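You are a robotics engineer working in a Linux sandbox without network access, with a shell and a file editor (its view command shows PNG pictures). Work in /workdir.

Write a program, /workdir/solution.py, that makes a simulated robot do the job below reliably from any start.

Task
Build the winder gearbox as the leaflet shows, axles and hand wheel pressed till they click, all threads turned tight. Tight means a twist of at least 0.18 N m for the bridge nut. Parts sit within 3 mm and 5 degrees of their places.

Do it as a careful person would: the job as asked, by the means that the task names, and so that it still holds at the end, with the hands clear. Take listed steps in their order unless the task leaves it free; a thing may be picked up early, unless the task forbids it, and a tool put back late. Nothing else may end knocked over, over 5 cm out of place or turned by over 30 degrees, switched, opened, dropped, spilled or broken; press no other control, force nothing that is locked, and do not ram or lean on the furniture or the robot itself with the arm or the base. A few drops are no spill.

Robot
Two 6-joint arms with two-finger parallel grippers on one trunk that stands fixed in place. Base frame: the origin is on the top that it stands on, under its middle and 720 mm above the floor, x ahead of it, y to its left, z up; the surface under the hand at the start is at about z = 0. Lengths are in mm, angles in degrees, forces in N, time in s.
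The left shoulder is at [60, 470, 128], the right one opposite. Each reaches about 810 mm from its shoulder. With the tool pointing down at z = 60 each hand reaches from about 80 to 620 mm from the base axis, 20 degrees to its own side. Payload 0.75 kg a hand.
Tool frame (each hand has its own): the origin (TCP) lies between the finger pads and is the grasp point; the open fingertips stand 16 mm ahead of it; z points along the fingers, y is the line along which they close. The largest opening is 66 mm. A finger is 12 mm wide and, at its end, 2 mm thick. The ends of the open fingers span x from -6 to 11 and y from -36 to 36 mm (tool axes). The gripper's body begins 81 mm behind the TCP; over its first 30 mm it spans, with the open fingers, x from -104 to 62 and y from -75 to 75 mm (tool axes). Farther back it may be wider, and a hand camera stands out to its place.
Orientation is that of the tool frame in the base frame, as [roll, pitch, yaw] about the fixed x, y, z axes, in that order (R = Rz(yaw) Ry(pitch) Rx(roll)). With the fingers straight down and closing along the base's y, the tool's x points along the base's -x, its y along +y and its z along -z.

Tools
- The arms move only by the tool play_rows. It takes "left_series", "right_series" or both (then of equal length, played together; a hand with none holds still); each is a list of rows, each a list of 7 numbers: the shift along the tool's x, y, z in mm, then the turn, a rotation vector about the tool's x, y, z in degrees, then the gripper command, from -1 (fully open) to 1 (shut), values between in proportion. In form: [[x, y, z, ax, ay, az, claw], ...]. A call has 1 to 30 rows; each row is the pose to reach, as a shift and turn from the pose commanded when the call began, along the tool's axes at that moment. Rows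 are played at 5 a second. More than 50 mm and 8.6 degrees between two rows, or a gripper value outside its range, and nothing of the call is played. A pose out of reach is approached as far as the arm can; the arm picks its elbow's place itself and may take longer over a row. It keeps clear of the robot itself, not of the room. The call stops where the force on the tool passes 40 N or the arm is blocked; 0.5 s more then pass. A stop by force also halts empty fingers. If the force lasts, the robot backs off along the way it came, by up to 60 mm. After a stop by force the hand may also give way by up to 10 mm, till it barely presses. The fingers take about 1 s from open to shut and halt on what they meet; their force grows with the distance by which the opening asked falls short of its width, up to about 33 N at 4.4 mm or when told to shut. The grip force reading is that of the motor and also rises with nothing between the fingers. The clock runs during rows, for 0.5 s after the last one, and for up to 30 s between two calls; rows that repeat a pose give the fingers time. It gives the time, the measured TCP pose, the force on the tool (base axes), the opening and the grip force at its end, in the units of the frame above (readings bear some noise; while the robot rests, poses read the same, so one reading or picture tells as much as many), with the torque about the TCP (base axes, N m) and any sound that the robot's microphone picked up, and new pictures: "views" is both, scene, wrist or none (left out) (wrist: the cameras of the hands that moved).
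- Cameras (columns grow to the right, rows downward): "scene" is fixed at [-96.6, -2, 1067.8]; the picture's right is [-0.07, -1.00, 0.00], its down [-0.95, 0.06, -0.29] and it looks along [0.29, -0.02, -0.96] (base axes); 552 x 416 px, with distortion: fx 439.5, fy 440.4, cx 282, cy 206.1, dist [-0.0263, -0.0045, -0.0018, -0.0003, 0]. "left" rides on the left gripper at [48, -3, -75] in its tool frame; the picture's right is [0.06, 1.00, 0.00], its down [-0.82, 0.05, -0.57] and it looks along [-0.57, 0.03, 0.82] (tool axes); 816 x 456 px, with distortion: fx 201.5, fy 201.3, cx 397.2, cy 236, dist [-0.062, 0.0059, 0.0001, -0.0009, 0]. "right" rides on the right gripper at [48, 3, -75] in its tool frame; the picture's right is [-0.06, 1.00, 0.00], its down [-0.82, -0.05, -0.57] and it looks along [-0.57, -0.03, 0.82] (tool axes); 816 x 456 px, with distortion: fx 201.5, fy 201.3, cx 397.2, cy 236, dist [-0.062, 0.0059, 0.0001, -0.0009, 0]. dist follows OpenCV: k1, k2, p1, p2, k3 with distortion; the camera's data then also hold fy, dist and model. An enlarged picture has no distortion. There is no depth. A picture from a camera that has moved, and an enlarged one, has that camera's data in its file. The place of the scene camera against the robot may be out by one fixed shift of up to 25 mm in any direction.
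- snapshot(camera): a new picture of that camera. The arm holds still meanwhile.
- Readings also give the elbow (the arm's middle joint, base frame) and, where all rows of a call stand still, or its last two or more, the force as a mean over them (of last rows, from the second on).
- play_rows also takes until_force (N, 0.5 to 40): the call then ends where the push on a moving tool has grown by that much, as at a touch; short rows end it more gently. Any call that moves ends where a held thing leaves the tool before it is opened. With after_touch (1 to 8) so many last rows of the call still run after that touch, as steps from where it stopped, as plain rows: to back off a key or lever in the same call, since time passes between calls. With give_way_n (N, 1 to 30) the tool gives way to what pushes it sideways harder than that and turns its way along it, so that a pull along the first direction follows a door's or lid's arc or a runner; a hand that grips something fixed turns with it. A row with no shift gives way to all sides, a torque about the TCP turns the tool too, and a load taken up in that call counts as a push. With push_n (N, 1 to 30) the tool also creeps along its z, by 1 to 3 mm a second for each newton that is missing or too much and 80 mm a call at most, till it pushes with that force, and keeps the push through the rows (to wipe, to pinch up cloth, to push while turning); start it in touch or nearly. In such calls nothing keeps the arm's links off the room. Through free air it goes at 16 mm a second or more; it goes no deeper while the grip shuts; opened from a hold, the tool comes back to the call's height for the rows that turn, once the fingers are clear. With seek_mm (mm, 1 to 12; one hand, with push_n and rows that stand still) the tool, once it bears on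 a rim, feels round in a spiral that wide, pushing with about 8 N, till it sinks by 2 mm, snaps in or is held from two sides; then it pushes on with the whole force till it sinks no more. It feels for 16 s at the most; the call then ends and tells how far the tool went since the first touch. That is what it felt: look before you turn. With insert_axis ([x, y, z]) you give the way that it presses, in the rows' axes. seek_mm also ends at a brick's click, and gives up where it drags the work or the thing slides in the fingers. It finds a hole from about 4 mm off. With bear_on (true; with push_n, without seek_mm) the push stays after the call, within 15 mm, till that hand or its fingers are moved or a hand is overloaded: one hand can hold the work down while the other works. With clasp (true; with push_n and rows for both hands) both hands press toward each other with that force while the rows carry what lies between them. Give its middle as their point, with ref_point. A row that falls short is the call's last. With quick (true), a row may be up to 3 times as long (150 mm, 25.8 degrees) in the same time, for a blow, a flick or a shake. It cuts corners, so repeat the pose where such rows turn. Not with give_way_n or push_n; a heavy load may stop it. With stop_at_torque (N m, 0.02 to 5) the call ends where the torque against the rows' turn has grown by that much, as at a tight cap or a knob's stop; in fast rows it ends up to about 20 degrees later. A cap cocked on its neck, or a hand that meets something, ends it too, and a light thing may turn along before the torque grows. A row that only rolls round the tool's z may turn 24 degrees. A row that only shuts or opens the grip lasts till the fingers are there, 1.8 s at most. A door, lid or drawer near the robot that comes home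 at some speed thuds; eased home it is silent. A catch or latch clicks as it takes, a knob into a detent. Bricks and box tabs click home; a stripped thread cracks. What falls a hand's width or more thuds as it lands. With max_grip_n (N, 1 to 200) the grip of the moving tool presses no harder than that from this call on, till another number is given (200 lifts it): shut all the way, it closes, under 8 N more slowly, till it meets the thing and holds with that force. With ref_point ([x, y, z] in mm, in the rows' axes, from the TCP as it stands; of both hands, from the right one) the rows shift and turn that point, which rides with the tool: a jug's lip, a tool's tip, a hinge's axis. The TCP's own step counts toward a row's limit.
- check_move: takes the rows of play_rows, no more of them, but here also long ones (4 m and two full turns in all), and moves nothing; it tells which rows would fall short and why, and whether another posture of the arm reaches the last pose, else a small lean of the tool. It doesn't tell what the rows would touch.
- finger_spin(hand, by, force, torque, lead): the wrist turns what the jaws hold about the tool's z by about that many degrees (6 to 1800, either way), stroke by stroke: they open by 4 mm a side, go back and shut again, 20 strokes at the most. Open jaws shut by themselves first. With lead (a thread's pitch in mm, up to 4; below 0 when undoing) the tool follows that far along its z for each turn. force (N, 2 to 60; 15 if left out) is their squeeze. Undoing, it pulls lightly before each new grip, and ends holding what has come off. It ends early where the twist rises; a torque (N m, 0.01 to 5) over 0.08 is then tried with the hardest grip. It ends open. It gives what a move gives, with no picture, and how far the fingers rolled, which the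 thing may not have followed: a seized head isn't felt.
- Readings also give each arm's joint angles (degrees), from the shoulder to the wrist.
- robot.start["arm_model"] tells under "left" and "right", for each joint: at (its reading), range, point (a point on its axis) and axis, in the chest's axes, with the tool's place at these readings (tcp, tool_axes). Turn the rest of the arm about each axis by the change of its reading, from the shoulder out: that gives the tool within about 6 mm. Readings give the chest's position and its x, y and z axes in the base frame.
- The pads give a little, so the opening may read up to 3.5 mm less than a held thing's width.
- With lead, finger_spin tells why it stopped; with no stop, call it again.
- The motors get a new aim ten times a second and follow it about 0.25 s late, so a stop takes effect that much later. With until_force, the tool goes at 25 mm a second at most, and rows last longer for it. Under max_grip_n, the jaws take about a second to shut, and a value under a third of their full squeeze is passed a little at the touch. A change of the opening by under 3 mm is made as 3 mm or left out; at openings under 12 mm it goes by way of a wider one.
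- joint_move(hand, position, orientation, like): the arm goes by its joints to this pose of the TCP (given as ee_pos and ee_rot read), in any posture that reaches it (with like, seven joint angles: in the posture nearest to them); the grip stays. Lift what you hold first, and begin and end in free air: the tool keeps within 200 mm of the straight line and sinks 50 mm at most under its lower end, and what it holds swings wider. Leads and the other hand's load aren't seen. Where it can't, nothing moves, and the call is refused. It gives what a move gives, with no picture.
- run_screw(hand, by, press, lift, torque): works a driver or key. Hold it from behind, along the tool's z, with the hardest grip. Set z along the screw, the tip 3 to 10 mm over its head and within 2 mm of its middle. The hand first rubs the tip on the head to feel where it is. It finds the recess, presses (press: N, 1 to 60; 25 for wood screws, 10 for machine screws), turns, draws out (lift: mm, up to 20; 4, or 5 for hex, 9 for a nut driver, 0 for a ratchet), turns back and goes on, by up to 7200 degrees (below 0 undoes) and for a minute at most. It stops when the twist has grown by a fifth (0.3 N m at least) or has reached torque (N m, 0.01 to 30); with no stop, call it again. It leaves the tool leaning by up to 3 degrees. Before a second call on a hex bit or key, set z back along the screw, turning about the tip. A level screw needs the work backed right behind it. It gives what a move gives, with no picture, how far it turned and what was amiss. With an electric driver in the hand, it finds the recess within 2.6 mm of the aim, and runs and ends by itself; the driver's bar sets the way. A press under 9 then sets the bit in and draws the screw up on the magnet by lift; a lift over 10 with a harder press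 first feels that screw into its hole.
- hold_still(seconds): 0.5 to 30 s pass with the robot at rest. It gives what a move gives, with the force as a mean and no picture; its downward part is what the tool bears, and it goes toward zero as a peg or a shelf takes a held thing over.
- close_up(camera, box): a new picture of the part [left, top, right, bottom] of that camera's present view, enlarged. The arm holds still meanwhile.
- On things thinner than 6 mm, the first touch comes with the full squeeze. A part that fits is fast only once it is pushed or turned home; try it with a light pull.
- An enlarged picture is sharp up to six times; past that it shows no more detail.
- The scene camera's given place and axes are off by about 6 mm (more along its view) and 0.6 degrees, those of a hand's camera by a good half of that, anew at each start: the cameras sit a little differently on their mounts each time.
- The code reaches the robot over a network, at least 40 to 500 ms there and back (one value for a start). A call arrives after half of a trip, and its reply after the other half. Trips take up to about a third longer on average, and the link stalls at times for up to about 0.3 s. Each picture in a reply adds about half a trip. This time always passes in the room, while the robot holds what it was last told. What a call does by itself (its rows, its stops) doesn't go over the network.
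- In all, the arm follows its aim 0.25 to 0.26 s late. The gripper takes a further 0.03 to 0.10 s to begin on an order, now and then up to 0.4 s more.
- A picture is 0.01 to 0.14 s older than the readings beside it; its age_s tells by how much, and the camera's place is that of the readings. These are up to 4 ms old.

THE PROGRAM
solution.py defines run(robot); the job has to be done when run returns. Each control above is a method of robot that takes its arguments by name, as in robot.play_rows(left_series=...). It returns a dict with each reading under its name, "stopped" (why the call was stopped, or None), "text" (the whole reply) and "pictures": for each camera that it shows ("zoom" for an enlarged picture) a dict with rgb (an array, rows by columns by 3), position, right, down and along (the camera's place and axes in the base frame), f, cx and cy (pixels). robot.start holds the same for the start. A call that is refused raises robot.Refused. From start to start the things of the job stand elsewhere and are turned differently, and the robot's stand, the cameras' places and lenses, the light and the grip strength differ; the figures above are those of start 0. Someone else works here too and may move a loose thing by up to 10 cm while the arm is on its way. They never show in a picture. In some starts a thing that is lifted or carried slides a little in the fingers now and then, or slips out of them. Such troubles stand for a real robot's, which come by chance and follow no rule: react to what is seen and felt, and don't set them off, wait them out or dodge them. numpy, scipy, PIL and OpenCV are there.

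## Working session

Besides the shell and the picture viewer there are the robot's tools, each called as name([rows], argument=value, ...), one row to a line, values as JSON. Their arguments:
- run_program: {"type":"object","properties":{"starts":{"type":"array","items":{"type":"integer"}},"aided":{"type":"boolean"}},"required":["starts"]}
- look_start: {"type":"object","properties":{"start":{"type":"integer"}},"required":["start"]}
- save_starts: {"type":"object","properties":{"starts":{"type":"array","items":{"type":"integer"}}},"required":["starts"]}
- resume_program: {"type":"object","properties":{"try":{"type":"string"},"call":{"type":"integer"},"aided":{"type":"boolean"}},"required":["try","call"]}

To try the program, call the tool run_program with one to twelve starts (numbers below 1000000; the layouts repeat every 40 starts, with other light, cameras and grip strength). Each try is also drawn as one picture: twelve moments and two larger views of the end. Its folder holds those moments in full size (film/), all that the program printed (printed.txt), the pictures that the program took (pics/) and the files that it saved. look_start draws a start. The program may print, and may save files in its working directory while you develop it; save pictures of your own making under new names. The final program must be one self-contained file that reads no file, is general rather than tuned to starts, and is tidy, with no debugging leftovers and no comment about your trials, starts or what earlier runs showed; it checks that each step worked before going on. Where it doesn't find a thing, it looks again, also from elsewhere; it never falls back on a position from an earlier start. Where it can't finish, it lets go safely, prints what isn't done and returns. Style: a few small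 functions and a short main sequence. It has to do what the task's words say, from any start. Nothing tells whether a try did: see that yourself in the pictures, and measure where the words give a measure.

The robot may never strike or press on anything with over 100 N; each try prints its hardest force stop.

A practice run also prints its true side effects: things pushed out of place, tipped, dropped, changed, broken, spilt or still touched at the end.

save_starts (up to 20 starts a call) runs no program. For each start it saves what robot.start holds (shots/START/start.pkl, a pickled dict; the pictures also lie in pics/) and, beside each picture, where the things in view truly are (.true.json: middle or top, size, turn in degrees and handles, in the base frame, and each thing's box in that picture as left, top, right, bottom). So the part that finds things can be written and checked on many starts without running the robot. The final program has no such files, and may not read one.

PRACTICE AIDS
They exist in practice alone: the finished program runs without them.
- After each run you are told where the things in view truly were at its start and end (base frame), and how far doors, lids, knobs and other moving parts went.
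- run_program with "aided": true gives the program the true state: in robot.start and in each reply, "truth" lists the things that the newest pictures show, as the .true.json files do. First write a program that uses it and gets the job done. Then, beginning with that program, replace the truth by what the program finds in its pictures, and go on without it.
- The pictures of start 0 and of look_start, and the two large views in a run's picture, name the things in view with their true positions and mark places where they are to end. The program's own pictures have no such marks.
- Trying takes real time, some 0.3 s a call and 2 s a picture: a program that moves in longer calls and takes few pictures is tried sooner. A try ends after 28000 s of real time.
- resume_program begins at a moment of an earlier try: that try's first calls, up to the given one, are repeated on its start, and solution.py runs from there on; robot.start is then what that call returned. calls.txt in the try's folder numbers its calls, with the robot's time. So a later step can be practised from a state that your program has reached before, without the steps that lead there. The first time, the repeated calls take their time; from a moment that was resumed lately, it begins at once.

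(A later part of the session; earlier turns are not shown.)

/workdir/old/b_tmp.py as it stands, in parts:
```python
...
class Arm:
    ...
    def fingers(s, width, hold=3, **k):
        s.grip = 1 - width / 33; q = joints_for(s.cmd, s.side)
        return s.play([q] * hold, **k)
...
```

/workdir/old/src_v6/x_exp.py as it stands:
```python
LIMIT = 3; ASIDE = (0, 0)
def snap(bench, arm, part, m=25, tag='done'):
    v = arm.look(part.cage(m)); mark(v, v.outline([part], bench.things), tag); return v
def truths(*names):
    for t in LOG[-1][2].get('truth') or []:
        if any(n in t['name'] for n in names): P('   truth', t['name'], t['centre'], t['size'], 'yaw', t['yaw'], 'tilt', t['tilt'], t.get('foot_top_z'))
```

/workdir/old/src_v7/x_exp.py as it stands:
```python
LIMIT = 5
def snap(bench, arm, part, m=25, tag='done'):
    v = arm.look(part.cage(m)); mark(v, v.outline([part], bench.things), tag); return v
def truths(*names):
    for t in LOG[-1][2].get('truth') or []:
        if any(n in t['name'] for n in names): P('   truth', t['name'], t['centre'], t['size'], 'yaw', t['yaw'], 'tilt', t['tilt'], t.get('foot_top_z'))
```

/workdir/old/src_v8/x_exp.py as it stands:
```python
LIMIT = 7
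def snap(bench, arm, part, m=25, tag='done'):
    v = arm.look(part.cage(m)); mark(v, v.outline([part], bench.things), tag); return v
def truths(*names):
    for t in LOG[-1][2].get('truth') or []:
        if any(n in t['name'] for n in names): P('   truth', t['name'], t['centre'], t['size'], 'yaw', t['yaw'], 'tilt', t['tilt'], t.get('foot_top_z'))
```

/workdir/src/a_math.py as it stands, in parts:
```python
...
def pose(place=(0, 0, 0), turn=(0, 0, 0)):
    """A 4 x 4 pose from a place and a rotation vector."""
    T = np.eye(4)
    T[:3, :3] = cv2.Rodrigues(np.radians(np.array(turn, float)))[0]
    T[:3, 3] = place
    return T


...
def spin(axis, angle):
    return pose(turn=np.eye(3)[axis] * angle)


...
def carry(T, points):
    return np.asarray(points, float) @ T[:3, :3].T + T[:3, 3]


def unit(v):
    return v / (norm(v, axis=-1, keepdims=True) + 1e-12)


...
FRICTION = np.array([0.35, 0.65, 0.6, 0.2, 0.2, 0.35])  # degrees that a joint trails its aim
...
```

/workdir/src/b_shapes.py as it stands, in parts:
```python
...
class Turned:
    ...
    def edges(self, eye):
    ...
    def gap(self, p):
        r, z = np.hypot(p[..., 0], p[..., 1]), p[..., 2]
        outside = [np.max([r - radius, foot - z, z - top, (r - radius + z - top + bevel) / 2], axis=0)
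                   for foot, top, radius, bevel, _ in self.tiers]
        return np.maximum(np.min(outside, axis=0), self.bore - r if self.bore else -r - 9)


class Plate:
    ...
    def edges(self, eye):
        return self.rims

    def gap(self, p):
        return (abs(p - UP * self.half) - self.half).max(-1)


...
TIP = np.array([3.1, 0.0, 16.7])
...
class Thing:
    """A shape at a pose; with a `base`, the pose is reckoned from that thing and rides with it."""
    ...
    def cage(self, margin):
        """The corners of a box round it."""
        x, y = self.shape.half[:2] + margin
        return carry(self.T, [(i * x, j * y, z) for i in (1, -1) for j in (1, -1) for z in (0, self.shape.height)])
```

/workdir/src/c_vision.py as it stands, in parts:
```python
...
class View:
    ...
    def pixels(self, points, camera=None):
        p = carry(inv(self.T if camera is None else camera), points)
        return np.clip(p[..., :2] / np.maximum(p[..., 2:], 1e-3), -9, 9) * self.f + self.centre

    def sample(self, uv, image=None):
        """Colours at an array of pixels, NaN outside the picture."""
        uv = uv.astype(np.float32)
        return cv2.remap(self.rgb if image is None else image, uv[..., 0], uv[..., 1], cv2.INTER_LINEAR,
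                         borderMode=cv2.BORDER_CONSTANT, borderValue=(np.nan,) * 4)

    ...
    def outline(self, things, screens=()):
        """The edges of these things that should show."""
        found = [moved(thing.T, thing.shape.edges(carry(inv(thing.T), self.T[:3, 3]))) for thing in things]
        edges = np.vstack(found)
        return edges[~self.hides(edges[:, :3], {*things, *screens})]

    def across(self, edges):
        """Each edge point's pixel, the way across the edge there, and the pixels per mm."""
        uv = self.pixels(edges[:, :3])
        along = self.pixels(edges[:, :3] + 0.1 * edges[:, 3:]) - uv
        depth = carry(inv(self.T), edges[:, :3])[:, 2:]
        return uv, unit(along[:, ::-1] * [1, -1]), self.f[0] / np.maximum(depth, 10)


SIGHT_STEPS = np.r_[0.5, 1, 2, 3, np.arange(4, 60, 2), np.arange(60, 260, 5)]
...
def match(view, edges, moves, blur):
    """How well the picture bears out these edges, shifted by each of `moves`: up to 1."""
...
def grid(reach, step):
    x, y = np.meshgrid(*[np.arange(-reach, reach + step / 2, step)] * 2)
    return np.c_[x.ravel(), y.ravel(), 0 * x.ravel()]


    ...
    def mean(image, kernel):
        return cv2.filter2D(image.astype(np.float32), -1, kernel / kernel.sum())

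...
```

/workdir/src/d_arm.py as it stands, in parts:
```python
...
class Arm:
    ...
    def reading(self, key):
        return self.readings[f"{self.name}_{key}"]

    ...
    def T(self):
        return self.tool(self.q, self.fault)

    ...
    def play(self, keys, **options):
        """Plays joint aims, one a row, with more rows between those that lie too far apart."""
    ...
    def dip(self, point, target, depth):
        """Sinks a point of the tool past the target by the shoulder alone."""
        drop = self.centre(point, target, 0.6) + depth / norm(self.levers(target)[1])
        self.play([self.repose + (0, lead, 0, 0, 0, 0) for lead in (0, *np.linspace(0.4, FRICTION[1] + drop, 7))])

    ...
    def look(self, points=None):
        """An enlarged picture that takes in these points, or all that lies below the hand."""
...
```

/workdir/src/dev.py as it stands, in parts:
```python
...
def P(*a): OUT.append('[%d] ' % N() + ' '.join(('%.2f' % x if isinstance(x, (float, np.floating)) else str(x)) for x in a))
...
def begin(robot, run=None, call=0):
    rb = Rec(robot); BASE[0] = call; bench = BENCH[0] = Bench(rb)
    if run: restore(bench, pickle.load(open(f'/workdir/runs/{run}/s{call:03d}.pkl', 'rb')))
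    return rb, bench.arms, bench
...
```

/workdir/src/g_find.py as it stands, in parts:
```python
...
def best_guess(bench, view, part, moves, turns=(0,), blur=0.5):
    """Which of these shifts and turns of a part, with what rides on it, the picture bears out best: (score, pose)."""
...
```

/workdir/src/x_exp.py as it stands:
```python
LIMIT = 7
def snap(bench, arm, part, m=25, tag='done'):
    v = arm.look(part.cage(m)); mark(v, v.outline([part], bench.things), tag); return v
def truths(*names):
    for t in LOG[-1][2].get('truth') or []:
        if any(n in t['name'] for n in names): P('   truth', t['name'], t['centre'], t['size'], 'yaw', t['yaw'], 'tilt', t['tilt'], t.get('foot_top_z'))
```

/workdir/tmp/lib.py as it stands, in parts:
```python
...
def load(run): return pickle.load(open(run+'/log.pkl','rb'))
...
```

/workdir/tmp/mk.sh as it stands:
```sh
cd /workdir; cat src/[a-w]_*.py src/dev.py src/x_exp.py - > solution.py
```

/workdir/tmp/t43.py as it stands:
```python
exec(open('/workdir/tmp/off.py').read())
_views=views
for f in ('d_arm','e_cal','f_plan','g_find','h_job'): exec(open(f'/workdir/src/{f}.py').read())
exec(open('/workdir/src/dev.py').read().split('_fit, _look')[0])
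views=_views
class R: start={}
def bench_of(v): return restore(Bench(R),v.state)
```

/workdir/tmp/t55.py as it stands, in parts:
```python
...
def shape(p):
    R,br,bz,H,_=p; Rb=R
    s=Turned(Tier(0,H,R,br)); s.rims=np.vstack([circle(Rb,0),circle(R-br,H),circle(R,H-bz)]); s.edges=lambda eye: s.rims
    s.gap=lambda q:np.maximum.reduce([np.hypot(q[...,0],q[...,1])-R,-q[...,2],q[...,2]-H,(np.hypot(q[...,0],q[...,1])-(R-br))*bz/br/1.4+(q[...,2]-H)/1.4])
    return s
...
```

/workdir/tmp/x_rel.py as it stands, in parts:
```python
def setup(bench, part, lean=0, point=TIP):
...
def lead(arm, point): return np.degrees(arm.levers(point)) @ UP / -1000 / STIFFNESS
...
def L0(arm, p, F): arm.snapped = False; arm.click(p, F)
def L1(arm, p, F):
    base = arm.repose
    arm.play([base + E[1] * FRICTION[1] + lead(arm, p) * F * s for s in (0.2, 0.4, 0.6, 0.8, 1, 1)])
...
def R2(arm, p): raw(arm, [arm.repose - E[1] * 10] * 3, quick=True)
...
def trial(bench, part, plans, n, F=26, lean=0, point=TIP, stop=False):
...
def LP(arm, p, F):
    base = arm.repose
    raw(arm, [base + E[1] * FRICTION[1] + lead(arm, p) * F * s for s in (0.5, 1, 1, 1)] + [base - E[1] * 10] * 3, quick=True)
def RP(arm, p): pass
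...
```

```bash
cd /workdir && cat > tmp/u1.py <<'EOF'
exec(open('/workdir/tmp/t43.py').read())
V=[v for v in views(sys.argv[1]) if v.who=='gauge_wheel']
def reg(v,u,edges):
    uv,n,scale=v.across(edges); off=np.arange(-1,1.01,0.1)
    pts=uv[:,None]+(n*scale)[:,None]*off[:,None]
    ref=np.log(v.sample(pts)); ref-=ref.mean(1,keepdims=True)
    P3=edges[:,:3]
    def cost(d):
        q=pts+(v.pixels(P3+np.r_[d,0])-uv)[:,None]
        s=np.log(u.sample((q-v.centre)/v.f*u.f+u.centre)); s-=s.mean(1,keepdims=True)
        return np.nanmean((s-ref)**2)
    best=np.zeros(2)
    for reach,step in ((2,0.25),(0.24,0.04)):
        g=grid(reach,step)[:,:2]+best; best=g[np.argmin([cost(d) for d in g])]
    return np.r_[best,0]
E=((0, 0), (4, 0), (-4, 0), (0, 4), (0, -4), (8, 0), (-8, 0), (0, 8), (0, -8), (0, 0))
for k in range(0,len(V),4):
    v=V[k]; b=bench_of(v); wheel=next(t for t in b.things if t.name=='hand wheel'); nut=next(t for t in b.things if t.name=='nut' and t.at[0,3]<0); br=next(t for t in b.things if t.name=='bridge')
    moves=grid(3,.25); W=pose(moves[match(v,v.outline([wheel]),moves,0.3).argmax()])@wheel.T; nT=best_guess(b,v,nut,grid(3,0.4),nut.shape.turns)[1]
    ew=v.outline([Thing('hand wheel',W)]); en=np.vstack([v.outline([Thing('nut',nT)]),v.outline([br],[wheel,nut])])
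    ew=ew[v.fingers.gap(ew[:,None,:3]+unit(v.T[:3,3]-ew[:,:3])[:,None]*SIGHT_STEPS[:,None]).min(1)>3]
    out=[]; M=b.bed.T[:3,:3]
    for u in V[k+1:k+4]:
        a,c=reg(v,u,ew),reg(v,u,en)
        out.append('%s (hand %s)'%(((a-c)@M)[:2],(-c@M)[:2]))
    print(v.n,E[k//4],' | '.join(out))
EOF
python3 tmp/u1.py 060_start11
```

```text
813 (0, 0) [ 0.2  -0.27] (hand [-0.02 -0.62]) | [ 0.31 -0.22] (hand [ 0.13 -0.57]) | [ 0.24 -0.28] (hand [ 0.02 -0.67])
825 (4, 0) [ 0.33 -0.42] (hand [-0.4  -0.66]) | [ 0.7  -0.28] (hand [ 0.08 -0.45]) | [ 0.58 -0.36] (hand [-0.03 -0.55])
843 (-4, 0) [ 0.8  -0.06] (hand [0.12 0.05]) | [ 0.61 -0.16] (hand [-0.12 -0.05]) | [ 0.64 -0.19] (hand [-0.12 -0.09])
857 (0, 4) [ 0.51 -0.08] (hand [-0.48 -0.25]) | [ 0.47 -0.05] (hand [-0.52 -0.26]) | [ 0.59 -0.04] (hand [-0.44 -0.21])
869 (0, -4) [ 0.67 -0.06] (hand [-0.35 -0.32]) | [ 0.33 -0.43] (hand [-0.76 -0.78]) | [ 0.82 -0.31] (hand [-0.15 -0.65])
887 (8, 0) [ 0.66 -0.28] (hand [ 0.12 -0.37]) | [ 1.05 -0.37] (hand [ 0.19 -0.66]) | [ 0.94 -0.63] (hand [ 0.09 -0.96])
904 (-8, 0) [ 0.11 -0.28] (hand [-0.36 -0.28]) | [ 0.02 -0.25] (hand [-0.52 -0.22]) | [-0.02 -0.33] (hand [-0.6  -0.35])
916 (0, 8) [ 0.22 -0.1 ] (hand [-0.08 -0.01]) | [0.04 0.04] (hand [-0.31  0.18]) | [0.23 0.19] (hand [-0.12  0.41])
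930 (0, -8) [ 0.93 -0.13] (hand [ 0.35 -0.22]) | [ 0.74 -0.31] (hand [ 0.08 -0.49]) | [ 0.72 -0.56] (hand [ 0.07 -0.79])
949 (0, 0) [0.45 0.  ] (hand [-0.39 -0.33]) | [ 0.4  -0.21] (hand [-0.49 -0.59]) | [ 0.57 -0.24] (hand [-0.28 -0.61])
```

```bash
cd /workdir && (cat tmp/x_rel.py; cat <<'EOF'
def gauge_wheel(bench, arm, part): arm.look(part.cage(22))
@guarded
def run(robot):
    rb, arms, bench = begin(robot, '059_start11', 801)
    part = next(t for t in bench.things if t.name == 'hand wheel'); point = TIP + (4, 0, 0)
    arm, top, hand = setup(bench, part, 3, point)
    arm.dip(point, top(1.5), 0)
    base = arm.repose
    for F in (25, 7):
        a0 = base + E[1] * FRICTION[1] * (F > 10) + lead(arm, top()) * F
        arm.play([a0] * 3); gauge_wheel(bench, arm, part); P('RES', F, 0, 0, arm.q - base, arm.reading('ft_force'))
        for j, per in ((3, 1.2), (4, 0.33)):
            for n in (0.5, 1, 2, 3, 1, 0, -0.5, -1, -2, -3, -1, 0):
                arm.play([a0 + E[j] * per * n] * 3); gauge_wheel(bench, arm, part); P('RES', F, j, n, arm.q - base, arm.reading('ft_force'), arm.reading('moment'))
    R2(arm, None)
EOF
) | sh tmp/mk.sh
```

```text
(no output)
```

resume_program(try="059_start11", call=801)

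```text
start 11: the program ran to its end; ended at 2068 s after 110 calls; force stops 0; side effects: none; picture: runs/061_start11/film.png
truly, at the start (base frame, mm): gearbox bed middle [259.0, 16.0, 39.0], turned -95.0 degrees; short spacer middle [131.0, 115.0, 4.0], turned 46.0 degrees; medium spacer middle [124.0, 254.0, 9.0], turned -97.0 degrees; long spacer middle [166.0, 318.0, 13.0], turned -7.0 degrees; input gear middle [272.0, -182.0, 34.0], turned 105.0 degrees; double gear middle [193.0, -171.0, 9.0], turned -115.0 degrees; double gear middle [292.0, -497.0, 9.0], turned 39.0 degrees; double gear middle [98.0, -216.0, 9.0], turned -129.0 degrees; output gear middle [368.0, -351.0, 10.0], turned -104.0 degrees; pillar middle [224.0, 257.0, 24.0], turned -29.0 degrees; pillar middle [176.0, 257.0, 24.0], turned 68.0 degrees; gearbox bridge middle [355.0, -43.0, 15.0], turned -97.0 degrees; gear axle middle [348.0, 328.0, 38.0], turned -71.0 degrees; gear axle middle [360.0, 292.0, 38.0], turned -71.0 degrees; gear axle middle [373.0, 256.0, 38.0], turned -71.0 degrees; gear axle middle [385.0, 220.0, 38.0], turned -71.0 degrees
truly, at the end (base frame, mm): gearbox bed middle [259.0, 14.0, 39.0], turned -95.0 degrees; input gear middle [266.0, 87.0, 50.0], turned 115.0 degrees; double gear middle [262.0, 50.0, 25.0], turned -95.0 degrees; double gear middle [256.0, -22.0, 42.0], turned 101.0 degrees; double gear middle [259.0, 14.0, 33.0], turned -126.0 degrees; output gear middle [253.0, -59.0, 53.0], turned -133.0 degrees; pillar middle [249.0, -100.0, 40.0], turned -44.0 degrees; gearbox bridge middle [259.0, 15.0, 67.0], turned -95.0 degrees; bridge nut middle [250.0, -101.0, 77.0], turned -28.0 degrees; bridge nut middle [269.0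, 129.0, 77.0], turned -171.0 degrees; hand wheel middle [266.0, 87.0, 83.0], turned -135.0 degrees; bridge rest middle [355.0, -43.0, 6.0], turned -97.0 degrees; axle holder middle [376.0, 254.0, 12.0], turned -72.0 degrees; leaflet middle [539.0, 75.0, 133.0], turned -90.0 degrees; leaflet middle [541.0, -360.0, 133.0], turned 90.0 degrees
```

```bash
cd /workdir; cat > tmp/u2.py <<'EOF'
exec(open('/workdir/tmp/u1.py').read().split('E=(')[0])
R_=[l.split('RES')[1].strip() for l in open(f'/workdir/runs/{sys.argv[1]}/out.txt') if 'RES' in l]
v=V[0]; b=bench_of(v); wheel=next(t for t in b.things if t.name=='hand wheel'); nut=next(t for t in b.things if t.name=='nut' and t.at[0,3]<0); br=next(t for t in b.things if t.name=='bridge')
moves=grid(3,.25); W=pose(moves[match(v,v.outline([wheel]),moves,0.3).argmax()])@wheel.T; nT=best_guess(b,v,nut,grid(3,0.4),nut.shape.turns)[1]
ew=v.outline([Thing('hand wheel',W)]); en=np.vstack([v.outline([Thing('nut',nT)]),v.outline([br],[wheel,nut])])
ew=ew[v.fingers.gap(ew[:,None,:3]+unit(v.T[:3,3]-ew[:,:3])[:,None]*SIGHT_STEPS[:,None]).min(1)>3]
M=spin(2,v.q[0])[:3,:3]
for u,r in zip(V,R_):
    a,c=reg(v,u,ew),reg(v,u,en)
    print('wheel',((a-c)@M)[:2],'hand',(-c@M)[:2],'|',r[:120])
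EOF
python3 tmp/u2.py 061_start11
```

```text
wheel [0. 0.] hand [ 0. -0.] | 25 0 0 [-0.03  1.2   0.65  0.08  0.04 -0.06] [-2.0, 2.5, 25.9]
wheel [-0.01  0.25] hand [-0.03  0.3 ] | 25 3 0.50 [-0.05  1.26  0.55  0.18  0.17 -0.  ] [-0.7, 1.2, 25.6] [0.01, 0.29, 0.03]
wheel [0.13 0.59] hand [0.08 0.76] | 25 3 1 [-0.23  1.29  0.53  0.6   0.17  0.  ] [-1.2, -0.3, 26.8] [-0.09, 0.25, 0.19]
wheel [-0.16  2.34] hand [-0.26  2.68] | 25 3 2 [-0.58  1.3   0.47  1.75  0.41  0.04] [-5.1, 5.6, 23.6] [-0.19, 0.21, -0.01]
wheel [-0.54  0.58] hand [-0.6   1.08] | 25 3 3 [-0.85  1.27  0.52  2.48  0.3   0.05] [-4.0, -0.5, 25.7] [0.02, 0.38, 0.16]
wheel [0.47 1.31] hand [0.44 1.51] | 25 3 1 [-0.46  1.32  0.47  1.23  0.19 -0.01] [-0.8, -3.2, 28.4] [0.1, 0.11, 0.1]
wheel [0.02 0.56] hand [0.02 0.65] | 25 3 0 [0.05 1.28 0.52 0.08 0.18 0.03] [-0.8, 0.4, 26.6] [0.0, -0.03, 0.06]
wheel [0.07 0.4 ] hand [0.07 0.4 ] | 25 3 -0.50 [ 0.19  1.29  0.52 -0.23  0.17  0.15] [-0.5, 0.5, 27.0] [0.04, 0.1, 0.06]
wheel [ 0.2  -0.15] hand [ 0.29 -0.25] | 25 3 -1 [ 0.37  1.26  0.57 -0.75  0.04  0.19] [4.6, -6.3, 28.2] [0.16, 0.14, 0.0]
wheel [-0.31 -1.21] hand [-0.3  -1.45] | 25 3 -2 [ 0.64  1.26  0.55 -1.49  0.16  0.07] [4.5, -1.6, 28.1] [0.08, -0.01, -0.11]
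wheel [-0.62 -1.93] hand [-0.55 -2.25] | 25 3 -3 [ 1.07  1.23  0.62 -2.43  0.11  0.06] [5.9, -1.9, 29.2] [0.16, 0.03, -0.04]
wheel [-0.28 -0.7 ] hand [-0.29 -0.89] | 25 3 -1 [ 0.78  1.23  0.68 -1.59 -0.04  0.03] [4.0, -4.4, 28.9] [0.06, 0.29, 0.13]
wheel [-0.09 -0.09] hand [-0.09 -0.09] | 25 3 0 [ 0.21  1.16  0.76 -0.34 -0.13 -0.1 ] [2.2, -3.0, 27.8] [0.01, 0.26, 0.05]
wheel [-0.   -0.09] hand [ 0.03 -0.11] | 25 4 0.50 [ 0.15  1.19  0.71 -0.23 -0.12 -0.09] [2.3, -3.8, 30.3] [0.03, 0.32, 0.08]
wheel [-0.07 -0.05] hand [-0.04 -0.07] | 25 4 1 [ 0.15  1.17  0.75 -0.23 -0.13 -0.1 ] [1.7, -2.5, 27.6] [-0.13, 0.21, 0.08]
wheel [-0.5   0.03] hand [-0.65  0.02] | 25 4 2 [ 0.15  1.13  0.81 -0.23 -0.05  0.01] [-0.5, 1.0, 24.5] [-0.2, 0.08, 0.13]
wheel [-0.94  0.09] hand [-1.15  0.05] | 25 4 3 [ 0.16  1.17  0.71 -0.24  0.2   0.03] [-0.3, 0.8, 24.6] [-0.19, 0.14, 0.05]
wheel [-0.83  0.21] hand [-1.02  0.22] | 25 4 1 [ 0.13  1.18  0.69 -0.13  0.21 -0.03] [-1.1, 2.7, 24.2] [-0.04, 0.23, -0.05]
wheel [-0.46  0.1 ] hand [-0.59  0.13] | 25 4 0 [ 0.11  1.34  0.45 -0.13  0.4  -0.04] [-4.4, 7.1, 24.4] [-0.17, 0.16, -0.03]
wheel [-0.02  0.05] hand [-0.02  0.05] | 25 4 -0.50 [ 0.08  1.29  0.52 -0.13  0.17 -0.08] [0.1, 0.1, 27.6] [0.14, 0.24, 0.01]
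wheel [ 0.04 -0.02] hand [ 0.04 -0.02] | 25 4 -1 [ 0.08  1.29  0.52 -0.13  0.17 -0.08] [-2.3, 5.0, 26.1] [0.02, 0.2, 0.01]
wheel [0.78 0.2 ] hand [0.91 0.27] | 25 4 -2 [ 0.06  1.33  0.47 -0.02 -0.01 -0.14] [-0.2, 0.2, 30.2] [0.14, 0.36, -0.04]
wheel [0.76 0.25] hand [0.91 0.36] | 25 4 -3 [ 0.07  1.34  0.45 -0.02 -0.   -0.13] [-1.9, 4.8, 27.4] [0.05, 0.32, -0.04]
wheel [0.65 0.23] hand [0.77 0.3 ] | 25 4 -1 [ 0.09  1.24  0.62 -0.02 -0.17 -0.02] [3.0, -4.9, 29.9] [0.18, 0.24, -0.02]
wheel [0.32 0.16] hand [0.34 0.19] | 25 4 0 [ 0.06  1.23  0.64 -0.02 -0.08 -0.14] [-0.8, 0.4, 25.0] [-0.07, -0.01, 0.02]
wheel [-0.67  0.6 ] hand [-0.85  0.7 ] | 7 0 0 [ 0.03  1.27  0.6   0.08  0.22 -0.09] [-0.7, 0.0, 2.3]
wheel [0.02 1.26] hand [-0.03  1.44] | 7 3 0.50 [0.09 1.25 0.6  0.19 0.04 0.03] [3.0, -4.4, 6.1] [0.05, 0.15, 0.17]
wheel [0.06 2.23] hand [-0.04  2.56] | 7 3 1 [-0.09  1.13  0.79  0.82 -0.13 -0.14] [1.2, -1.2, 4.9] [-0.02, 0.14, -0.03]
wheel [-0.42  2.35] hand [-0.47  2.8 ] | 7 3 2 [-0.41  1.16  0.76  1.55 -0.02 -0.06] [0.6, -5.3, 5.6] [-0.15, 0.11, 0.16]
wheel [5.12 1.17] hand [2.58 0.31] | 7 3 3 [-0.23  1.19  0.69  3.43  0.11 -0.12] [0.1, -1.0, 2.3] [-0.15, 0.03, 0.1]
wheel [1.64 1.82] hand [-0.61  1.51] | 7 3 1 [0.42 1.12 0.76 1.75 0.1  0.02] [2.5, -1.1, 5.8] [0.2, -0.1, 0.01]
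wheel [1.86 1.7 ] hand [-0.61  0.9 ] | 7 3 0 [ 0.66  1.12  0.74  1.23  0.13 -0.09] [2.1, 2.4, 4.9] [0.04, -0.13, -0.08]
wheel [ 0.64 -1.2 ] hand [-0.83 -1.21] | 7 3 -0.50 [1.02 1.08 0.79 0.39 0.11 0.  ] [2.9, 1.7, 4.1] [0.01, -0.19, -0.04]
wheel [ 3.06 -0.65] hand [ 1.3  -1.64] | 7 3 -1 [ 0.89  1.13  0.77 -0.03  0.09 -0.21] [5.2, -1.7, 5.5] [0.15, 0.02, -0.11]
wheel [1.29 2.33] hand [-1.23  1.23] | 7 3 -2 [-0.16  1.11  0.83 -2.01  0.02 -0.18] [1.7, -2.0, 3.6] [0.13, -0.01, -0.14]
wheel [0.12 4.  ] hand [-0.29  2.19] | 7 3 -3 [ 0.1   1.13  0.81 -3.06  0.   -0.23] [-1.1, 3.9, 2.6] [-0.02, -0.13, 0.0]
wheel [3.67 1.62] hand [1.14 0.71] | 7 3 -1 [-0.43  1.1   0.88 -1.59 -0.1  -0.18] [0.7, -3.6, 4.7] [-0.05, 0.15, 0.06]
wheel [1.97 3.66] hand [-0.04  2.56] | 7 3 0 [-0.57  1.01  0.91 -0.86 -0.14 -0.14] [-1.6, -2.6, 5.2] [-0.17, 0.15, 0.07]
wheel [1.94 3.68] hand [-0.06  2.53] | 7 4 0.50 [-0.61  0.98  0.96 -0.75 -0.16 -0.2 ] [1.7, -7.5, 7.6] [0.09, 0.21, 0.03]
wheel [1.7  3.85] hand [-0.28  2.65] | 7 4 1 [-0.61  0.96  1.   -0.75 -0.18 -0.11] [-1.1, -2.0, 3.9] [-0.18, 0.13, 0.03]
wheel [1.6  3.86] hand [-0.7   2.92] | 7 4 2 [-0.61  0.93  1.03 -0.65 -0.07 -0.13] [-0.2, -5.2, 5.7] [-0.11, 0.13, 0.01]
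wheel [ 2.28 -2.11] hand [-0.17 -2.45] | 7 4 3 [-0.25  0.96  1.02 -0.15  0.81 -0.18] [-1.5, 1.6, 1.5] [-0.12, 0.05, 0.1]
wheel [-0.42 -3.94] hand [-0.46 -2.07] | 7 4 1 [-0.25  0.98  1.   -0.14  0.7  -0.09] [-3.3, 3.5, 4.1] [0.14, 0.05, 0.12]
wheel [-0.28  0.15] hand [-3.03 -0.91] | 7 4 0 [-0.22  0.96  0.99 -0.03  0.44 -0.1 ] [0.7, -2.0, 8.1] [0.23, 0.23, 0.08]
wheel [-0.28  0.15] hand [-2.96 -0.95] | 7 4 -0.50 [-0.21  0.99  0.96 -0.03  0.45 -0.09] [-1.8, 1.0, 8.3] [0.28, 0.24, 0.09]
wheel [-0.11  0.06] hand [-2.96 -0.95] | 7 4 -1 [-0.21  0.92  1.05 -0.03  0.32 -0.1 ] [-1.3, 2.1, 8.2] [0.31, 0.13, 0.06]
wheel [-0.21  0.11] hand [-2.86 -1.  ] | 7 4 -2 [-0.21  0.95  1.01 -0.03  0.33 -0.09] [-1.8, 1.0, 9.3] [0.3, 0.23, 0.13]
wheel [1.13 1.05] hand [ 1.69 -0.63] | 7 4 -3 [-0.16  0.91  1.05  0.1  -0.98 -0.04] [1.4, -1.7, 7.2] [0.13, 0.17, 0.06]
wheel [-0.06  1.12] hand [ 0.21 -0.59] | 7 4 -1 [-0.22  0.9   1.12  0.2  -0.64 -0.11] [-2.8, 1.3, 4.2] [-0.07, -0.09, 0.06]
wheel [-0.02  1.01] hand [ 0.22 -0.73] | 7 4 0 [-0.17  0.91  1.13  0.09 -0.65 -0.03] [1.5, -5.3, 6.4] [0.12, 0.0, 0.01]
```

```bash
cd /workdir && (cat tmp/x_rel.py; cat <<'EOF'
@guarded
def run(robot):
    rb, arms, bench = begin(robot, '056_start11', 781)
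    part = next(t for t in bench.things if t.name == 'hand wheel')
    trial(bench, part, [(L0, R2), (L1, R2), (LP, RP)], 5, F=27, lean=3, point=TIP + (4, 0, 0), stop=True)
EOF
) | sh tmp/mk.sh
```

```text
(no output)
```

resume_program(try="056_start11", call=781)

```text
start 11: the program ran to its end; ended at 1919 s after 14 calls; force stops 0; side effects: none; picture: runs/062_start11/film.png
truly, at the start (base frame, mm): gearbox bed middle [259.0, 16.0, 39.0], turned -95.0 degrees; short spacer middle [131.0, 115.0, 4.0], turned 46.0 degrees; medium spacer middle [124.0, 254.0, 9.0], turned -97.0 degrees; long spacer middle [166.0, 318.0, 13.0], turned -7.0 degrees; input gear middle [272.0, -182.0, 34.0], turned 105.0 degrees; double gear middle [193.0, -171.0, 9.0], turned -115.0 degrees; double gear middle [292.0, -497.0, 9.0], turned 39.0 degrees; double gear middle [98.0, -216.0, 9.0], turned -129.0 degrees; output gear middle [368.0, -351.0, 10.0], turned -104.0 degrees; pillar middle [224.0, 257.0, 24.0], turned -29.0 degrees; pillar middle [176.0, 257.0, 24.0], turned 68.0 degrees; gearbox bridge middle [355.0, -43.0, 15.0], turned -97.0 degrees; gear axle middle [348.0, 328.0, 38.0], turned -71.0 degrees; gear axle middle [360.0, 292.0, 38.0], turned -71.0 degrees; gear axle middle [373.0, 256.0, 38.0], turned -71.0 degrees; gear axle middle [385.0, 220.0, 38.0], turned -71.0 degrees
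truly, at the end (base frame, mm): gearbox bed middle [259.0, 14.0, 39.0], turned -95.0 degrees; input gear middle [265.0, 87.0, 50.0], turned 117.0 degrees; double gear middle [262.0, 51.0, 25.0], turned -95.0 degrees; double gear middle [256.0, -22.0, 42.0], turned 101.0 degrees; double gear middle [259.0, 14.0, 33.0], turned -126.0 degrees; output gear middle [253.0, -58.0, 53.0], turned -132.0 degrees; pillar middle [249.0, -100.0, 40.0], turned -44.0 degrees; gearbox bridge middle [259.0, 15.0, 67.0], turned -95.0 degrees; gear axle middle [259.0, 14.0, 38.0], turned 26.0 degrees; gear axle middle [262.0, 50.0, 38.0], turned 18.0 degrees; bridge nut middle [249.0, -100.0, 77.0], turned -28.0 degrees; bridge nut middle [269.0, 129.0, 77.0], turned -171.0 degrees; hand wheel middle [265.0, 87.0, 83.0], turned -133.0 degrees; bridge rest middle [355.0, -43.0, 6.0], turned -97.0 degrees; axle holder middle [376.0, 254.0, 12.0], turned -72.0 degrees; leaflet middle [539.0, 75.0, 133.0], turned -90.0 degrees
```

```bash
cd /workdir; grep -E "RES|TALLY|Trace|Error|heard|STOP|REFUSED|again|bear" runs/062_start11/out.txt | cut -c1-200
```

```text
[788]   bear 4.82 [-0.02  0.27  0.02  0.1   0.22 -0.04] [-2.2, 4.2, 1.2] [-0.11, -0.09, 0.02] [ 2.26 -2.27  0.97]
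[789]   bear 5.65 [ 0.01  0.03 -0.03  0.   -0.1   0.  ] [-2.0, 2.9, 6.3] [-0.1, 0.0, -0.04] [ 2.59 -2.69  0.89]
[790]   bear 8.82 [-0.01 -0.01  0.01 -0.   -0.   -0.01] [-1.4, 2.5, 9.4] [-0.04, -0.06, 0.03] [ 2.48 -2.69  0.89]
[791]   bear 12.40 [ 0.    0.07 -0.09 -0.    0.12  0.01] [-3.4, 5.4, 12.7] [-0.1, 0.08, -0.02] [ 2.47 -2.66  0.77]
[792]   bear 15.20 [-0.01  0.02 -0.02 -0.    0.01 -0.01] [-2.7, 6.8, 15.8] [-0.08, 0.0, -0.03] [ 2.47 -2.76  0.77]
[793]   bear 18.53 [ 0.01 -0.03  0.   -0.    0.03  0.01] [-2.7, 4.4, 20.2] [0.11, 0.03, 0.05] [ 2.47 -2.67  0.97]
[794] heard: snap
[794]   bear 22.30 [ 0.02  0.14 -0.01 -0.    0.07  0.02] [-0.1, 1.2, 23.7] [0.07, 0.16, 0.0] [ 2.44 -2.32 -0.05]
[795] heard: pop
[795] RES L0R2 pops 0 1 off [ 0.46  1.15 -0.19] F [-0.1, 1.2, 23.7] [0.07, 0.16, 0.0] dq [-0.01  0.48 -0.11  0.1   0.33] [ 0.13 -9.45  0.26 -0.02 -0.02]
[795] TALLY {'L0R2': [1, 0, 1]}
```

```bash
cd /workdir && (cat tmp/x_rel.py; cat <<'EOF'
def gauge_wheel(bench, arm, part, tag): arm.look(part.cage(22)); P('RES', tag, arm.clicks, arm.pops, arm.q - Q[0], carry(arm.T, TIP)[2], arm.reading('ft_force'), arm.reading('moment'))
Q = [0]
@guarded
def run(robot):
    rb, arms, bench = begin(robot, '056_start11', 781)
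    part = next(t for t in bench.things if t.name == 'hand wheel'); point = TIP + (4, 0, 0)
    arm, top, hand = setup(bench, part, 3, point)
    arm.dip(point, top(1.5), 0); Q[0] = arm.q
    base = arm.repose; arm.snapped = False; c0 = arm.clicks + arm.pops
    gauge_wheel(bench, arm, part, 0)
    for F in (4, 8, 12, 16, 19, 22, 25, 28):
        arm.play([base + E[1] * FRICTION[1] + lead(arm, top()) * F] * 2); gauge_wheel(bench, arm, part, F)
        if arm.clicks + arm.pops > c0: break
    for i in range(3):
        arm.play([arm.command] * 2); gauge_wheel(bench, arm, part, 'hold')
    for F in (16, 12, 8, 4, 0):
        arm.play([base - E[1] * FRICTION[1] + lead(arm, top()) * F] * 2); gauge_wheel(bench, arm, part, -F)
    R2(arm, None)
EOF
) | sh tmp/mk.sh
```

```text
(no output)
```

resume_program(try="056_start11", call=781)

```text
start 11: the program ran to its end; ended at 1939 s after 36 calls; force stops 0; side effects: none; picture: runs/063_start11/film.png
truly, at the start (base frame, mm): gearbox bed middle [259.0, 16.0, 39.0], turned -95.0 degrees; short spacer middle [131.0, 115.0, 4.0], turned 46.0 degrees; medium spacer middle [124.0, 254.0, 9.0], turned -97.0 degrees; long spacer middle [166.0, 318.0, 13.0], turned -7.0 degrees; input gear middle [272.0, -182.0, 34.0], turned 105.0 degrees; double gear middle [193.0, -171.0, 9.0], turned -115.0 degrees; double gear middle [292.0, -497.0, 9.0], turned 39.0 degrees; double gear middle [98.0, -216.0, 9.0], turned -129.0 degrees; output gear middle [368.0, -351.0, 10.0], turned -104.0 degrees; pillar middle [224.0, 257.0, 24.0], turned -29.0 degrees; pillar middle [176.0, 257.0, 24.0], turned 68.0 degrees; gearbox bridge middle [355.0, -43.0, 15.0], turned -97.0 degrees; gear axle middle [348.0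, 328.0, 38.0], turned -71.0 degrees; gear axle middle [360.0, 292.0, 38.0], turned -71.0 degrees; gear axle middle [373.0, 256.0, 38.0], turned -71.0 degrees; gear axle middle [385.0, 220.0, 38.0], turned -71.0 degrees
truly, at the end (base frame, mm): gearbox bed middle [259.0, 14.0, 39.0], turned -95.0 degrees; input gear middle [265.0, 87.0, 50.0], turned 117.0 degrees; double gear middle [262.0, 51.0, 25.0], turned -95.0 degrees; double gear middle [256.0, -22.0, 42.0], turned 101.0 degrees; double gear middle [259.0, 14.0, 33.0], turned -125.0 degrees; output gear middle [253.0, -58.0, 53.0], turned -132.0 degrees; pillar middle [249.0, -100.0, 40.0], turned -44.0 degrees; gearbox bridge middle [259.0, 15.0, 67.0], turned -95.0 degrees; gear axle middle [259.0, 14.0, 38.0], turned 26.0 degrees; gear axle middle [262.0, 50.0, 38.0], turned 18.0 degrees; bridge nut middle [249.0, -100.0, 77.0], turned -28.0 degrees; bridge nut middle [269.0, 129.0, 77.0], turned -171.0 degrees; hand wheel middle [265.0, 87.0, 83.0], turned -133.0 degrees; bridge rest middle [355.0, -43.0, 6.0], turned -97.0 degrees; axle holder middle [376.0, 254.0, 12.0], turned -72.0 degrees; leaflet middle [539.0, 75.0, 133.0], turned -90.0 degrees
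```

```bash
cd /workdir; sed -i 's/^v=V\[0\]; b=/v=V[int(sys.argv[2]) if len(sys.argv)>2 else 0]; b=/' tmp/u2.py; python3 tmp/u2.py 063_start11 2; grep heard runs/063_start11/out.txt
```

```text
wheel [-0.02  0.16] hand [0.43 0.01] | 0 4 2 [0. 0. 0. 0. 0. 0.] 92.01 [-2.2, 4.1, 0.7] [0.0, 0.02, -0.02]
wheel [0.07 0.05] hand [0.11 0.03] | 4 4 2 [ 0.02  0.07  0.1   0.11 -0.07 -0.01] 90.98 [-0.5, 0.5, 3.9] [-0.01, 0.11, -0.05]
wheel [0. 0.] hand [ 0. -0.] | 8 4 2 [ 0.01  0.11  0.04  0.1   0.05 -0.01] 90.97 [-1.8, 2.7, 6.8] [0.03, 0.07, -0.06]
wheel [-0.05 -0.26] hand [-0.11 -0.36] | 12 4 2 [ 0.03  0.1   0.04 -0.    0.05  0.03] 90.98 [0.1, 0.2, 11.2] [-0.05, -0.08, 0.04]
wheel [-0.06 -0.2 ] hand [-0.1  -0.27] | 16 4 2 [ 0.04  0.1   0.07 -0.    0.03 -0.06] 90.88 [-0.3, 0.9, 14.8] [0.01, 0.06, 0.02]
wheel [ 0.04 -0.17] hand [-0.27 -0.14] | 19 4 2 [ 0.02  0.23 -0.09  0.1   0.26  0.  ] 90.65 [-1.3, 3.2, 18.9] [-0.15, 0.1, -0.09]
wheel [-0.06 -0.2 ] hand [-0.21 -0.22] | 22 4 3 [ 0.03  0.3  -0.12  0.1   0.32  0.01] 90.23 [-2.2, 5.0, 19.4] [-0.06, 0.01, -0.05]
wheel [ 0.08 -0.28] hand [-0.07 -0.29] | hold 4 3 [ 0.02  0.34 -0.17  0.1   0.33  0.  ] 90.23 [-2.5, 4.8, 19.4] [-0.11, 0.02, -0.02]
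wheel [ 0.08 -0.28] hand [-0.07 -0.29] | hold 4 3 [ 0.01  0.35 -0.2   0.1   0.34 -0.01] 90.23 [-1.5, 3.5, 20.4] [-0.16, 0.06, -0.03]
wheel [ 0.06 -0.32] hand [-0.09 -0.33] | hold 4 3 [ 0.01  0.35 -0.2   0.1   0.34 -0.01] 90.23 [-1.7, 4.2, 21.3] [-0.11, 0.08, -0.01]
wheel [ 0.06 -0.32] hand [-0.05 -0.35] | -16 4 3 [ 0.    0.15  0.16  0.11 -0.1  -0.03] 90.07 [4.3, -6.3, 12.0] [0.01, 0.19, -0.1]
wheel [-0.01 -0.38] hand [-0.1  -0.47] | -12 4 3 [-0.03  0.15  0.16  0.11 -0.1  -0.06] 90.07 [4.9, -7.8, 5.4] [0.13, -0.04, -0.02]
wheel [-0.41 -0.15] hand [-0.85 -0.44] | -8 4 3 [ 0.03  0.11  0.2  -0.   -0.01  0.03] 90.17 [1.6, -1.7, 0.0] [-0.12, -0.05, -0.04]
wheel [ 0.07 -0.13] hand [-0.76 -0.53] | -4 4 3 [ 0.01  0.21  0.02 -0.    0.17  0.02] 90.26 [1.9, -3.0, -2.4] [0.14, -0.03, -0.07]
wheel [-0.02  0.05] hand [-0.55 -0.42] | 0 4 3 [-0.01  0.05  0.12 -0.    0.13 -0.01] 90.97 [1.0, -2.5, -4.0] [0.07, 0.12, -0.02]
[799] heard: snap, pop
```

```bash
cd /workdir && python3 - <<'EOF'
import pickle
for run,a,b in (('052_start11',770,800),('052_start1',800,830),('052_start3',790,820)):
    L=pickle.load(open(f'runs/{run}/log.pkl','rb')); last=None
    for n in range(a,b):
        c,k,r=L[n]
        t=[(x['name'],x['centre'],x['size'],x['yaw'],x['tilt']) for x in r.get('truth') or [] if 'wheel' in x['name'] or 'input' in x['name']]
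        h=[l for l in r['text'].split('\n') if l.startswith('heard')]
        if h or (t and t!=last): print(run,n,c,h,t)
        last=t or last
print([x for x in L[800][2].get('truth') or [] if 'wheel' in x['name']])
EOF
for r in 052_start1 052_start3 052_start11 050_start2 051_start2; do echo == $r; grep -A22 -m1 "press hand wheel" runs/$r/out.txt | grep -E "bear|heard|click|pushed|ease" | cut -c1-150; done
```

```text
052_start11 770 play_rows [] [('input gear', [265.0, 87.0, 50.0], [27.0, 27.0, 67.0], 116.0, 0)]
052_start11 792 play_rows ['heard: snap'] [('input gear', [265.0, 87.0, 50.0], [27.0, 27.0, 67.0], 116.0, 0)]
052_start11 793 play_rows ['heard: pop'] [('input gear', [265.0, 87.0, 50.0], [27.0, 27.0, 67.0], 116.0, 0)]
052_start1 800 play_rows [] [('input gear', [307.0, 50.0, 50.0], [27.0, 27.0, 67.0], 88.0, 0)]
052_start1 819 play_rows ['heard: pop'] [('input gear', [307.0, 50.0, 50.0], [27.0, 27.0, 67.0], 88.0, 0)]
052_start1 820 play_rows [] [('input gear', [308.0, 49.0, 50.0], [27.0, 27.0, 67.0], 88.0, 1)]
052_start1 821 play_rows [] [('input gear', [308.0, 49.0, 50.0], [27.0, 27.0, 67.0], 89.0, 1)]
052_start1 822 play_rows ['heard: snap'] [('input gear', [308.0, 49.0, 50.0], [27.0, 27.0, 67.0], 89.0, 1)]
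052_start1 823 play_rows [] [('input gear', [308.0, 49.0, 50.0], [27.0, 27.0, 67.0], 89.0, 0)]
052_start3 790 close_up [] [('input gear', [222.0, -175.0, 50.0], [27.0, 27.0, 67.0], 85.0, 0)]
052_start3 807 play_rows [] [('input gear', [222.0, -174.0, 50.0], [27.0, 27.0, 67.0], 85.0, 0)]
052_start3 808 play_rows ['heard: pop'] [('input gear', [222.0, -174.0, 50.0], [27.0, 27.0, 67.0], 85.0, 1)]
052_start3 810 play_rows [] [('input gear', [222.0, -174.0, 50.0], [27.0, 27.0, 67.0], 85.0, 0)]
052_start3 811 play_rows ['heard: snap'] [('input gear', [222.0, -174.0, 50.0], [27.0, 27.0, 67.0], 85.0, 0)]
[]
== 052_start1
[819] heard: pop
[819]   bear 5.21 [ 0.01 -0.14  0.26 -0.01 -0.52 -0.02] [-0.1, 1.0, 9.4] [-0.17, 0.05, -0.07] [ 1.86 -3.56  0.93]
[820]   bear 9.51 [ 0.01 -0.04  0.05 -0.01 -0.31 -0.  ] [2.7, -3.0, 14.0] [0.02, 0.17, -0.04] [ 2.41 -4.34  1.1 ]
[821]   bear 13.00 [ 0.01 -0.05  0.05 -0.11 -0.19 -0.28] [-1.2, 0.3, 16.3] [0.08, 0.13, 0.04] [ 2.4  -4.91  1.25]
[822] heard: snap
[822]   bear 16.51 [-0.03 -0.04  0.25  0.   -0.21 -0.14] [2.1, -2.4, 20.2] [0.08, 0.12, 0.03] [ 1.99 -4.71  0.25]
[822] click True 16.51 [2.1, -2.4, 20.2] [ 1.99 -4.71  0.25]
[822] pushed [-1.08 -0.68  0.09]
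[823]   ease [-0.   -1.06  0.54 -0.12 -0.46 -0.21] [3.1, -5.0, -2.7] [ 1.5  -4.85  6.78]
[830]   bear 3.20 [-0.01 -0.03  0.06 -0.11 -0.23 -0.01] [4.9, -7.4, 9.9] [0.1, 0.05, -0.02] [ 1.68 -3.33  0.21]
[831]   bear 6.53 [ 0.02 -0.03  0.06 -0.   -0.12  0.01] [2.8, -3.7, 11.8] [0.07, 0.18, -0.06] [ 1.91 -3.46  0.23]
== 052_start3
[806]   bear 5.18 [-0.01  0.14  0.09  0.22 -0.22 -0.02] [-0.5, -1.5, 4.9] [-0.18, 0.03, -0.09] [0.98 5.29 1.04]
[807]   bear 7.96 [ 0.01  0.02 -0.01 -0.   -0.02  0.01] [-1.7, -5.1, 8.9] [-0.03, 0.02, 0.08] [0.98 5.39 0.94]
[808] heard: pop
[808]   bear 12.25 [ 0.01  0.01  0.02  0.12 -0.12 -0.05] [-1.5, -4.1, 13.6] [-0.03, 0.06, -0.01] [0.77 5.93 0.83]
[809]   bear 16.72 [ 0.    0.07 -0.07 -0.    0.1   0.  ] [-2.1, -5.7, 17.3] [-0.2, 0.05, -0.01] [0.75 5.9  0.74]
[810]   bear 20.43 [-0.01  0.01  0.   -0.01  0.08  0.1 ] [-2.3, -2.9, 21.1] [-0.19, 0.01, -0.01] [0.64 5.58 0.65]
[811] heard: snap
[811]   bear 24.87 [-0.09  0.14  0.04  0.11  0.03 -0.04] [-1.5, -2.3, 23.8] [-0.15, -0.06, -0.07] [ 0.57  5.14 -0.34]
[811] click True 24.87 [-1.5, -2.3, 23.8] [ 0.57  5.14 -0.34]
[811] pushed [-0.7   2.1   0.59]
[812]   ease [ 0.02 -1.24  0.01  0.35 -0.16 -0.04] [1.7, 5.5, -1.5] [0.08 6.95 7.05]
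== 052_start11
[787]   bear 4.83 [-0.05  0.17 -0.05 -0.    0.17  0.06] [-0.5, 3.0, 5.0] [-0.01, 0.03, -0.02] [ 0.72 -3.04  1.01]
[788]   bear 6.57 [-0.01 -0.01  0.01  0.   -0.   -0.01] [0.0, -0.2, 9.2] [-0.05, -0.06, 0.01] [ 0.61 -3.04  1.01]
[789]   bear 10.15 [-0.04  0.01 -0.01  0.   -0.    0.16] [-0.3, 1.5, 11.7] [-0.02, -0.02, 0.06] [ 0.42 -3.24  1.01]
[790]   bear 13.56 [-0.01  0.02 -0.01  0.   -0.01 -0.01] [-1.0, 2.0, 16.1] [-0.1, 0.07, 0.07] [ 0.42 -3.33  0.91]
[791]   bear 16.83 [-0.01 -0.    0.02  0.   -0.02 -0.01] [-0.4, 1.8, 18.3] [0.09, 0.04, 0.11] [ 0.32 -3.33  0.81]
[792] heard: snap
[792]   bear 20.35 [ 0.05  0.12  0.01 -0.1  -0.04  0.07] [2.9, -1.3, 23.1] [0.08, 0.1, 0.12] [ 0.3  -3.32 -0.19]
[792] click True 20.35 [2.9, -1.3, 23.1] [ 0.3  -3.32 -0.19]
[792] pushed [ 0.95 -1.34  0.29]
[793] heard: pop
[793]   ease [-0.25 -0.95  0.09  0.1  -0.04  0.02] [4.9, -7.4, -1.4] [-1.   -4.33  6.71]
== 050_start2
== 051_start2
[877]   bear 5.21 [ 0.   -0.03  0.09  0.   -0.05 -0.1 ] [0.9, -1.2, 6.8] [-0.11, -0.14, 0.07] [-0.76 -1.6   0.71]
[878]   bear 8.88 [ 0.03 -0.01  0.01 -0.11 -0.    0.06] [3.3, -3.9, 10.9] [0.15, -0.01, -0.01] [-0.88 -1.62  0.72]
[879]   bear 12.35 [-0.01 -0.01  0.01  0.   -0.   -0.01] [1.4, -2.0, 13.5] [0.01, -0.04, 0.01] [-0.98 -1.62  0.72]
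[880]   bear 15.83 [ 0.01  0.11 -0.04  0.    0.02  0.01] [2.6, -3.0, 18.7] [0.09, 0.14, -0.06] [-0.89 -1.59  0.02]
[881]   bear 18.14 [-0.01  0.08 -0.04  0.    0.07 -0.01] [2.9, -3.7, 20.5] [0.11, 0.06, -0.04] [-1.01 -1.57 -0.38]
[882] heard: snap
[882]   bear 20.78 [-0.   -0.08  0.15  0.   -0.17 -0.11] [1.0, -1.3, 22.9] [0.09, 0.01, -0.05] [-1.1  -1.49 -0.48]
[882] click True 20.78 [1.0, -1.3, 22.9] [-1.1  -1.49 -0.48]
[882] pushed [ 3.29 -1.7   0.52]
[883]   ease [-0.06 -1.18  0.35 -0.13  0.13 -0.03] [4.5, -7.1, -3.1] [-2.74 -0.6   7.01]
```

```bash
cd /workdir && cat > tmp/w1.sh <<'EOS'
# args: RUN CALL e_radial e_tangential lean [wristbias]
cd /workdir; (cat tmp/x_rel.py; cat <<EOF
def gauge_wheel(bench, arm, part, tag):
    if PICS: arm.look(part.cage(22))
    P('RES', tag, arm.clicks, arm.pops, arm.q - Q[0], (carry(arm.T, Q[1]) - Q[2]) @ Q[3], arm.reading('ft_force'), arm.reading('moment'))
Q = [0] * 4; PICS = ${7:-0}
@guarded
def run(robot):
    rb, arms, bench = begin(robot, '$1', $2)
    part = next(t for t in bench.things if t.name == 'hand wheel'); point = TIP + (4 * np.sign($5), 0, 0)
    arm, top, hand = setup(bench, part, $5, point)
    M = spin(2, arm.q[0])[:3, :3]; d = M @ ($3, $4, 0)
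    arm.dip(point, top(1.5) + d, 0); Q[:] = arm.q, point, top(), M
    base = arm.repose + E[4] * ${6:-0}; arm.snapped = False; c0 = arm.clicks + arm.pops; p0 = arm.pops
    for F in (4, 8, 12, 16, 19, 22, 25, 28, 31):
        arm.play([base + E[1] * FRICTION[1] + lead(arm, top() + d) * F] * 2); gauge_wheel(bench, arm, part, F)
        if arm.clicks + arm.pops > c0: break
    for i in range(3):
        if arm.pops == p0: arm.play([arm.command] * 2); gauge_wheel(bench, arm, part, 'hold')
    R2(arm, None); P('RES end', arm.clicks, arm.pops - p0)
EOF
) | sh tmp/mk.sh
EOS
cat > tmp/res.sh <<'EOF'
cd /workdir; r=$(ls -t runs | head -1); echo $r $(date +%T); grep -E "RES|TALLY|Trace|Error|heard|STOP|REFUSED" runs/$r/out.txt | cut -c1-170 | tail -${1:-8}
EOF
sh tmp/w1.sh 056_start11 781 2.5 0 3
```

```text
(no output)
```

resume_program(try="056_start11", call=781)

```text
start 11: the program ran to its end; ended at 1928 s after 21 calls; force stops 0; side effects: none; picture: runs/064_start11/film.png
truly, at the start (base frame, mm): gearbox bed middle [259.0, 16.0, 39.0], turned -95.0 degrees; short spacer middle [131.0, 115.0, 4.0], turned 46.0 degrees; medium spacer middle [124.0, 254.0, 9.0], turned -97.0 degrees; long spacer middle [166.0, 318.0, 13.0], turned -7.0 degrees; input gear middle [272.0, -182.0, 34.0], turned 105.0 degrees; double gear middle [193.0, -171.0, 9.0], turned -115.0 degrees; double gear middle [292.0, -497.0, 9.0], turned 39.0 degrees; double gear middle [98.0, -216.0, 9.0], turned -129.0 degrees; output gear middle [368.0, -351.0, 10.0], turned -104.0 degrees; pillar middle [224.0, 257.0, 24.0], turned -29.0 degrees; pillar middle [176.0, 257.0, 24.0], turned 68.0 degrees; gearbox bridge middle [355.0, -43.0, 15.0], turned -97.0 degrees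; gear axle middle [348.0, 328.0, 38.0], turned -71.0 degrees; gear axle middle [360.0, 292.0, 38.0], turned -71.0 degrees; gear axle middle [373.0, 256.0, 38.0], turned -71.0 degrees; gear axle middle [385.0, 220.0, 38.0], turned -71.0 degrees
truly, at the end (base frame, mm): gearbox bed middle [259.0, 14.0, 39.0], turned -95.0 degrees; input gear middle [265.0, 87.0, 50.0], turned 116.0 degrees; double gear middle [262.0, 51.0, 25.0], turned -95.0 degrees; double gear middle [256.0, -22.0, 42.0], turned 101.0 degrees; double gear middle [259.0, 14.0, 33.0], turned -126.0 degrees; output gear middle [253.0, -58.0, 53.0], turned -132.0 degrees; pillar middle [249.0, -100.0, 40.0], turned -44.0 degrees; gearbox bridge middle [259.0, 15.0, 67.0], turned -95.0 degrees; gear axle middle [259.0, 14.0, 38.0], turned 26.0 degrees; gear axle middle [262.0, 50.0, 38.0], turned 18.0 degrees; bridge nut middle [249.0, -100.0, 77.0], turned -28.0 degrees; bridge nut middle [269.0, 129.0, 77.0], turned -171.0 degrees; hand wheel middle [265.0, 87.0, 83.0], turned -133.0 degrees; bridge rest middle [355.0, -43.0, 6.0], turned -97.0 degrees; axle holder middle [376.0, 254.0, 12.0], turned -72.0 degrees; leaflet middle [539.0, 75.0, 133.0], turned -90.0 degrees
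```

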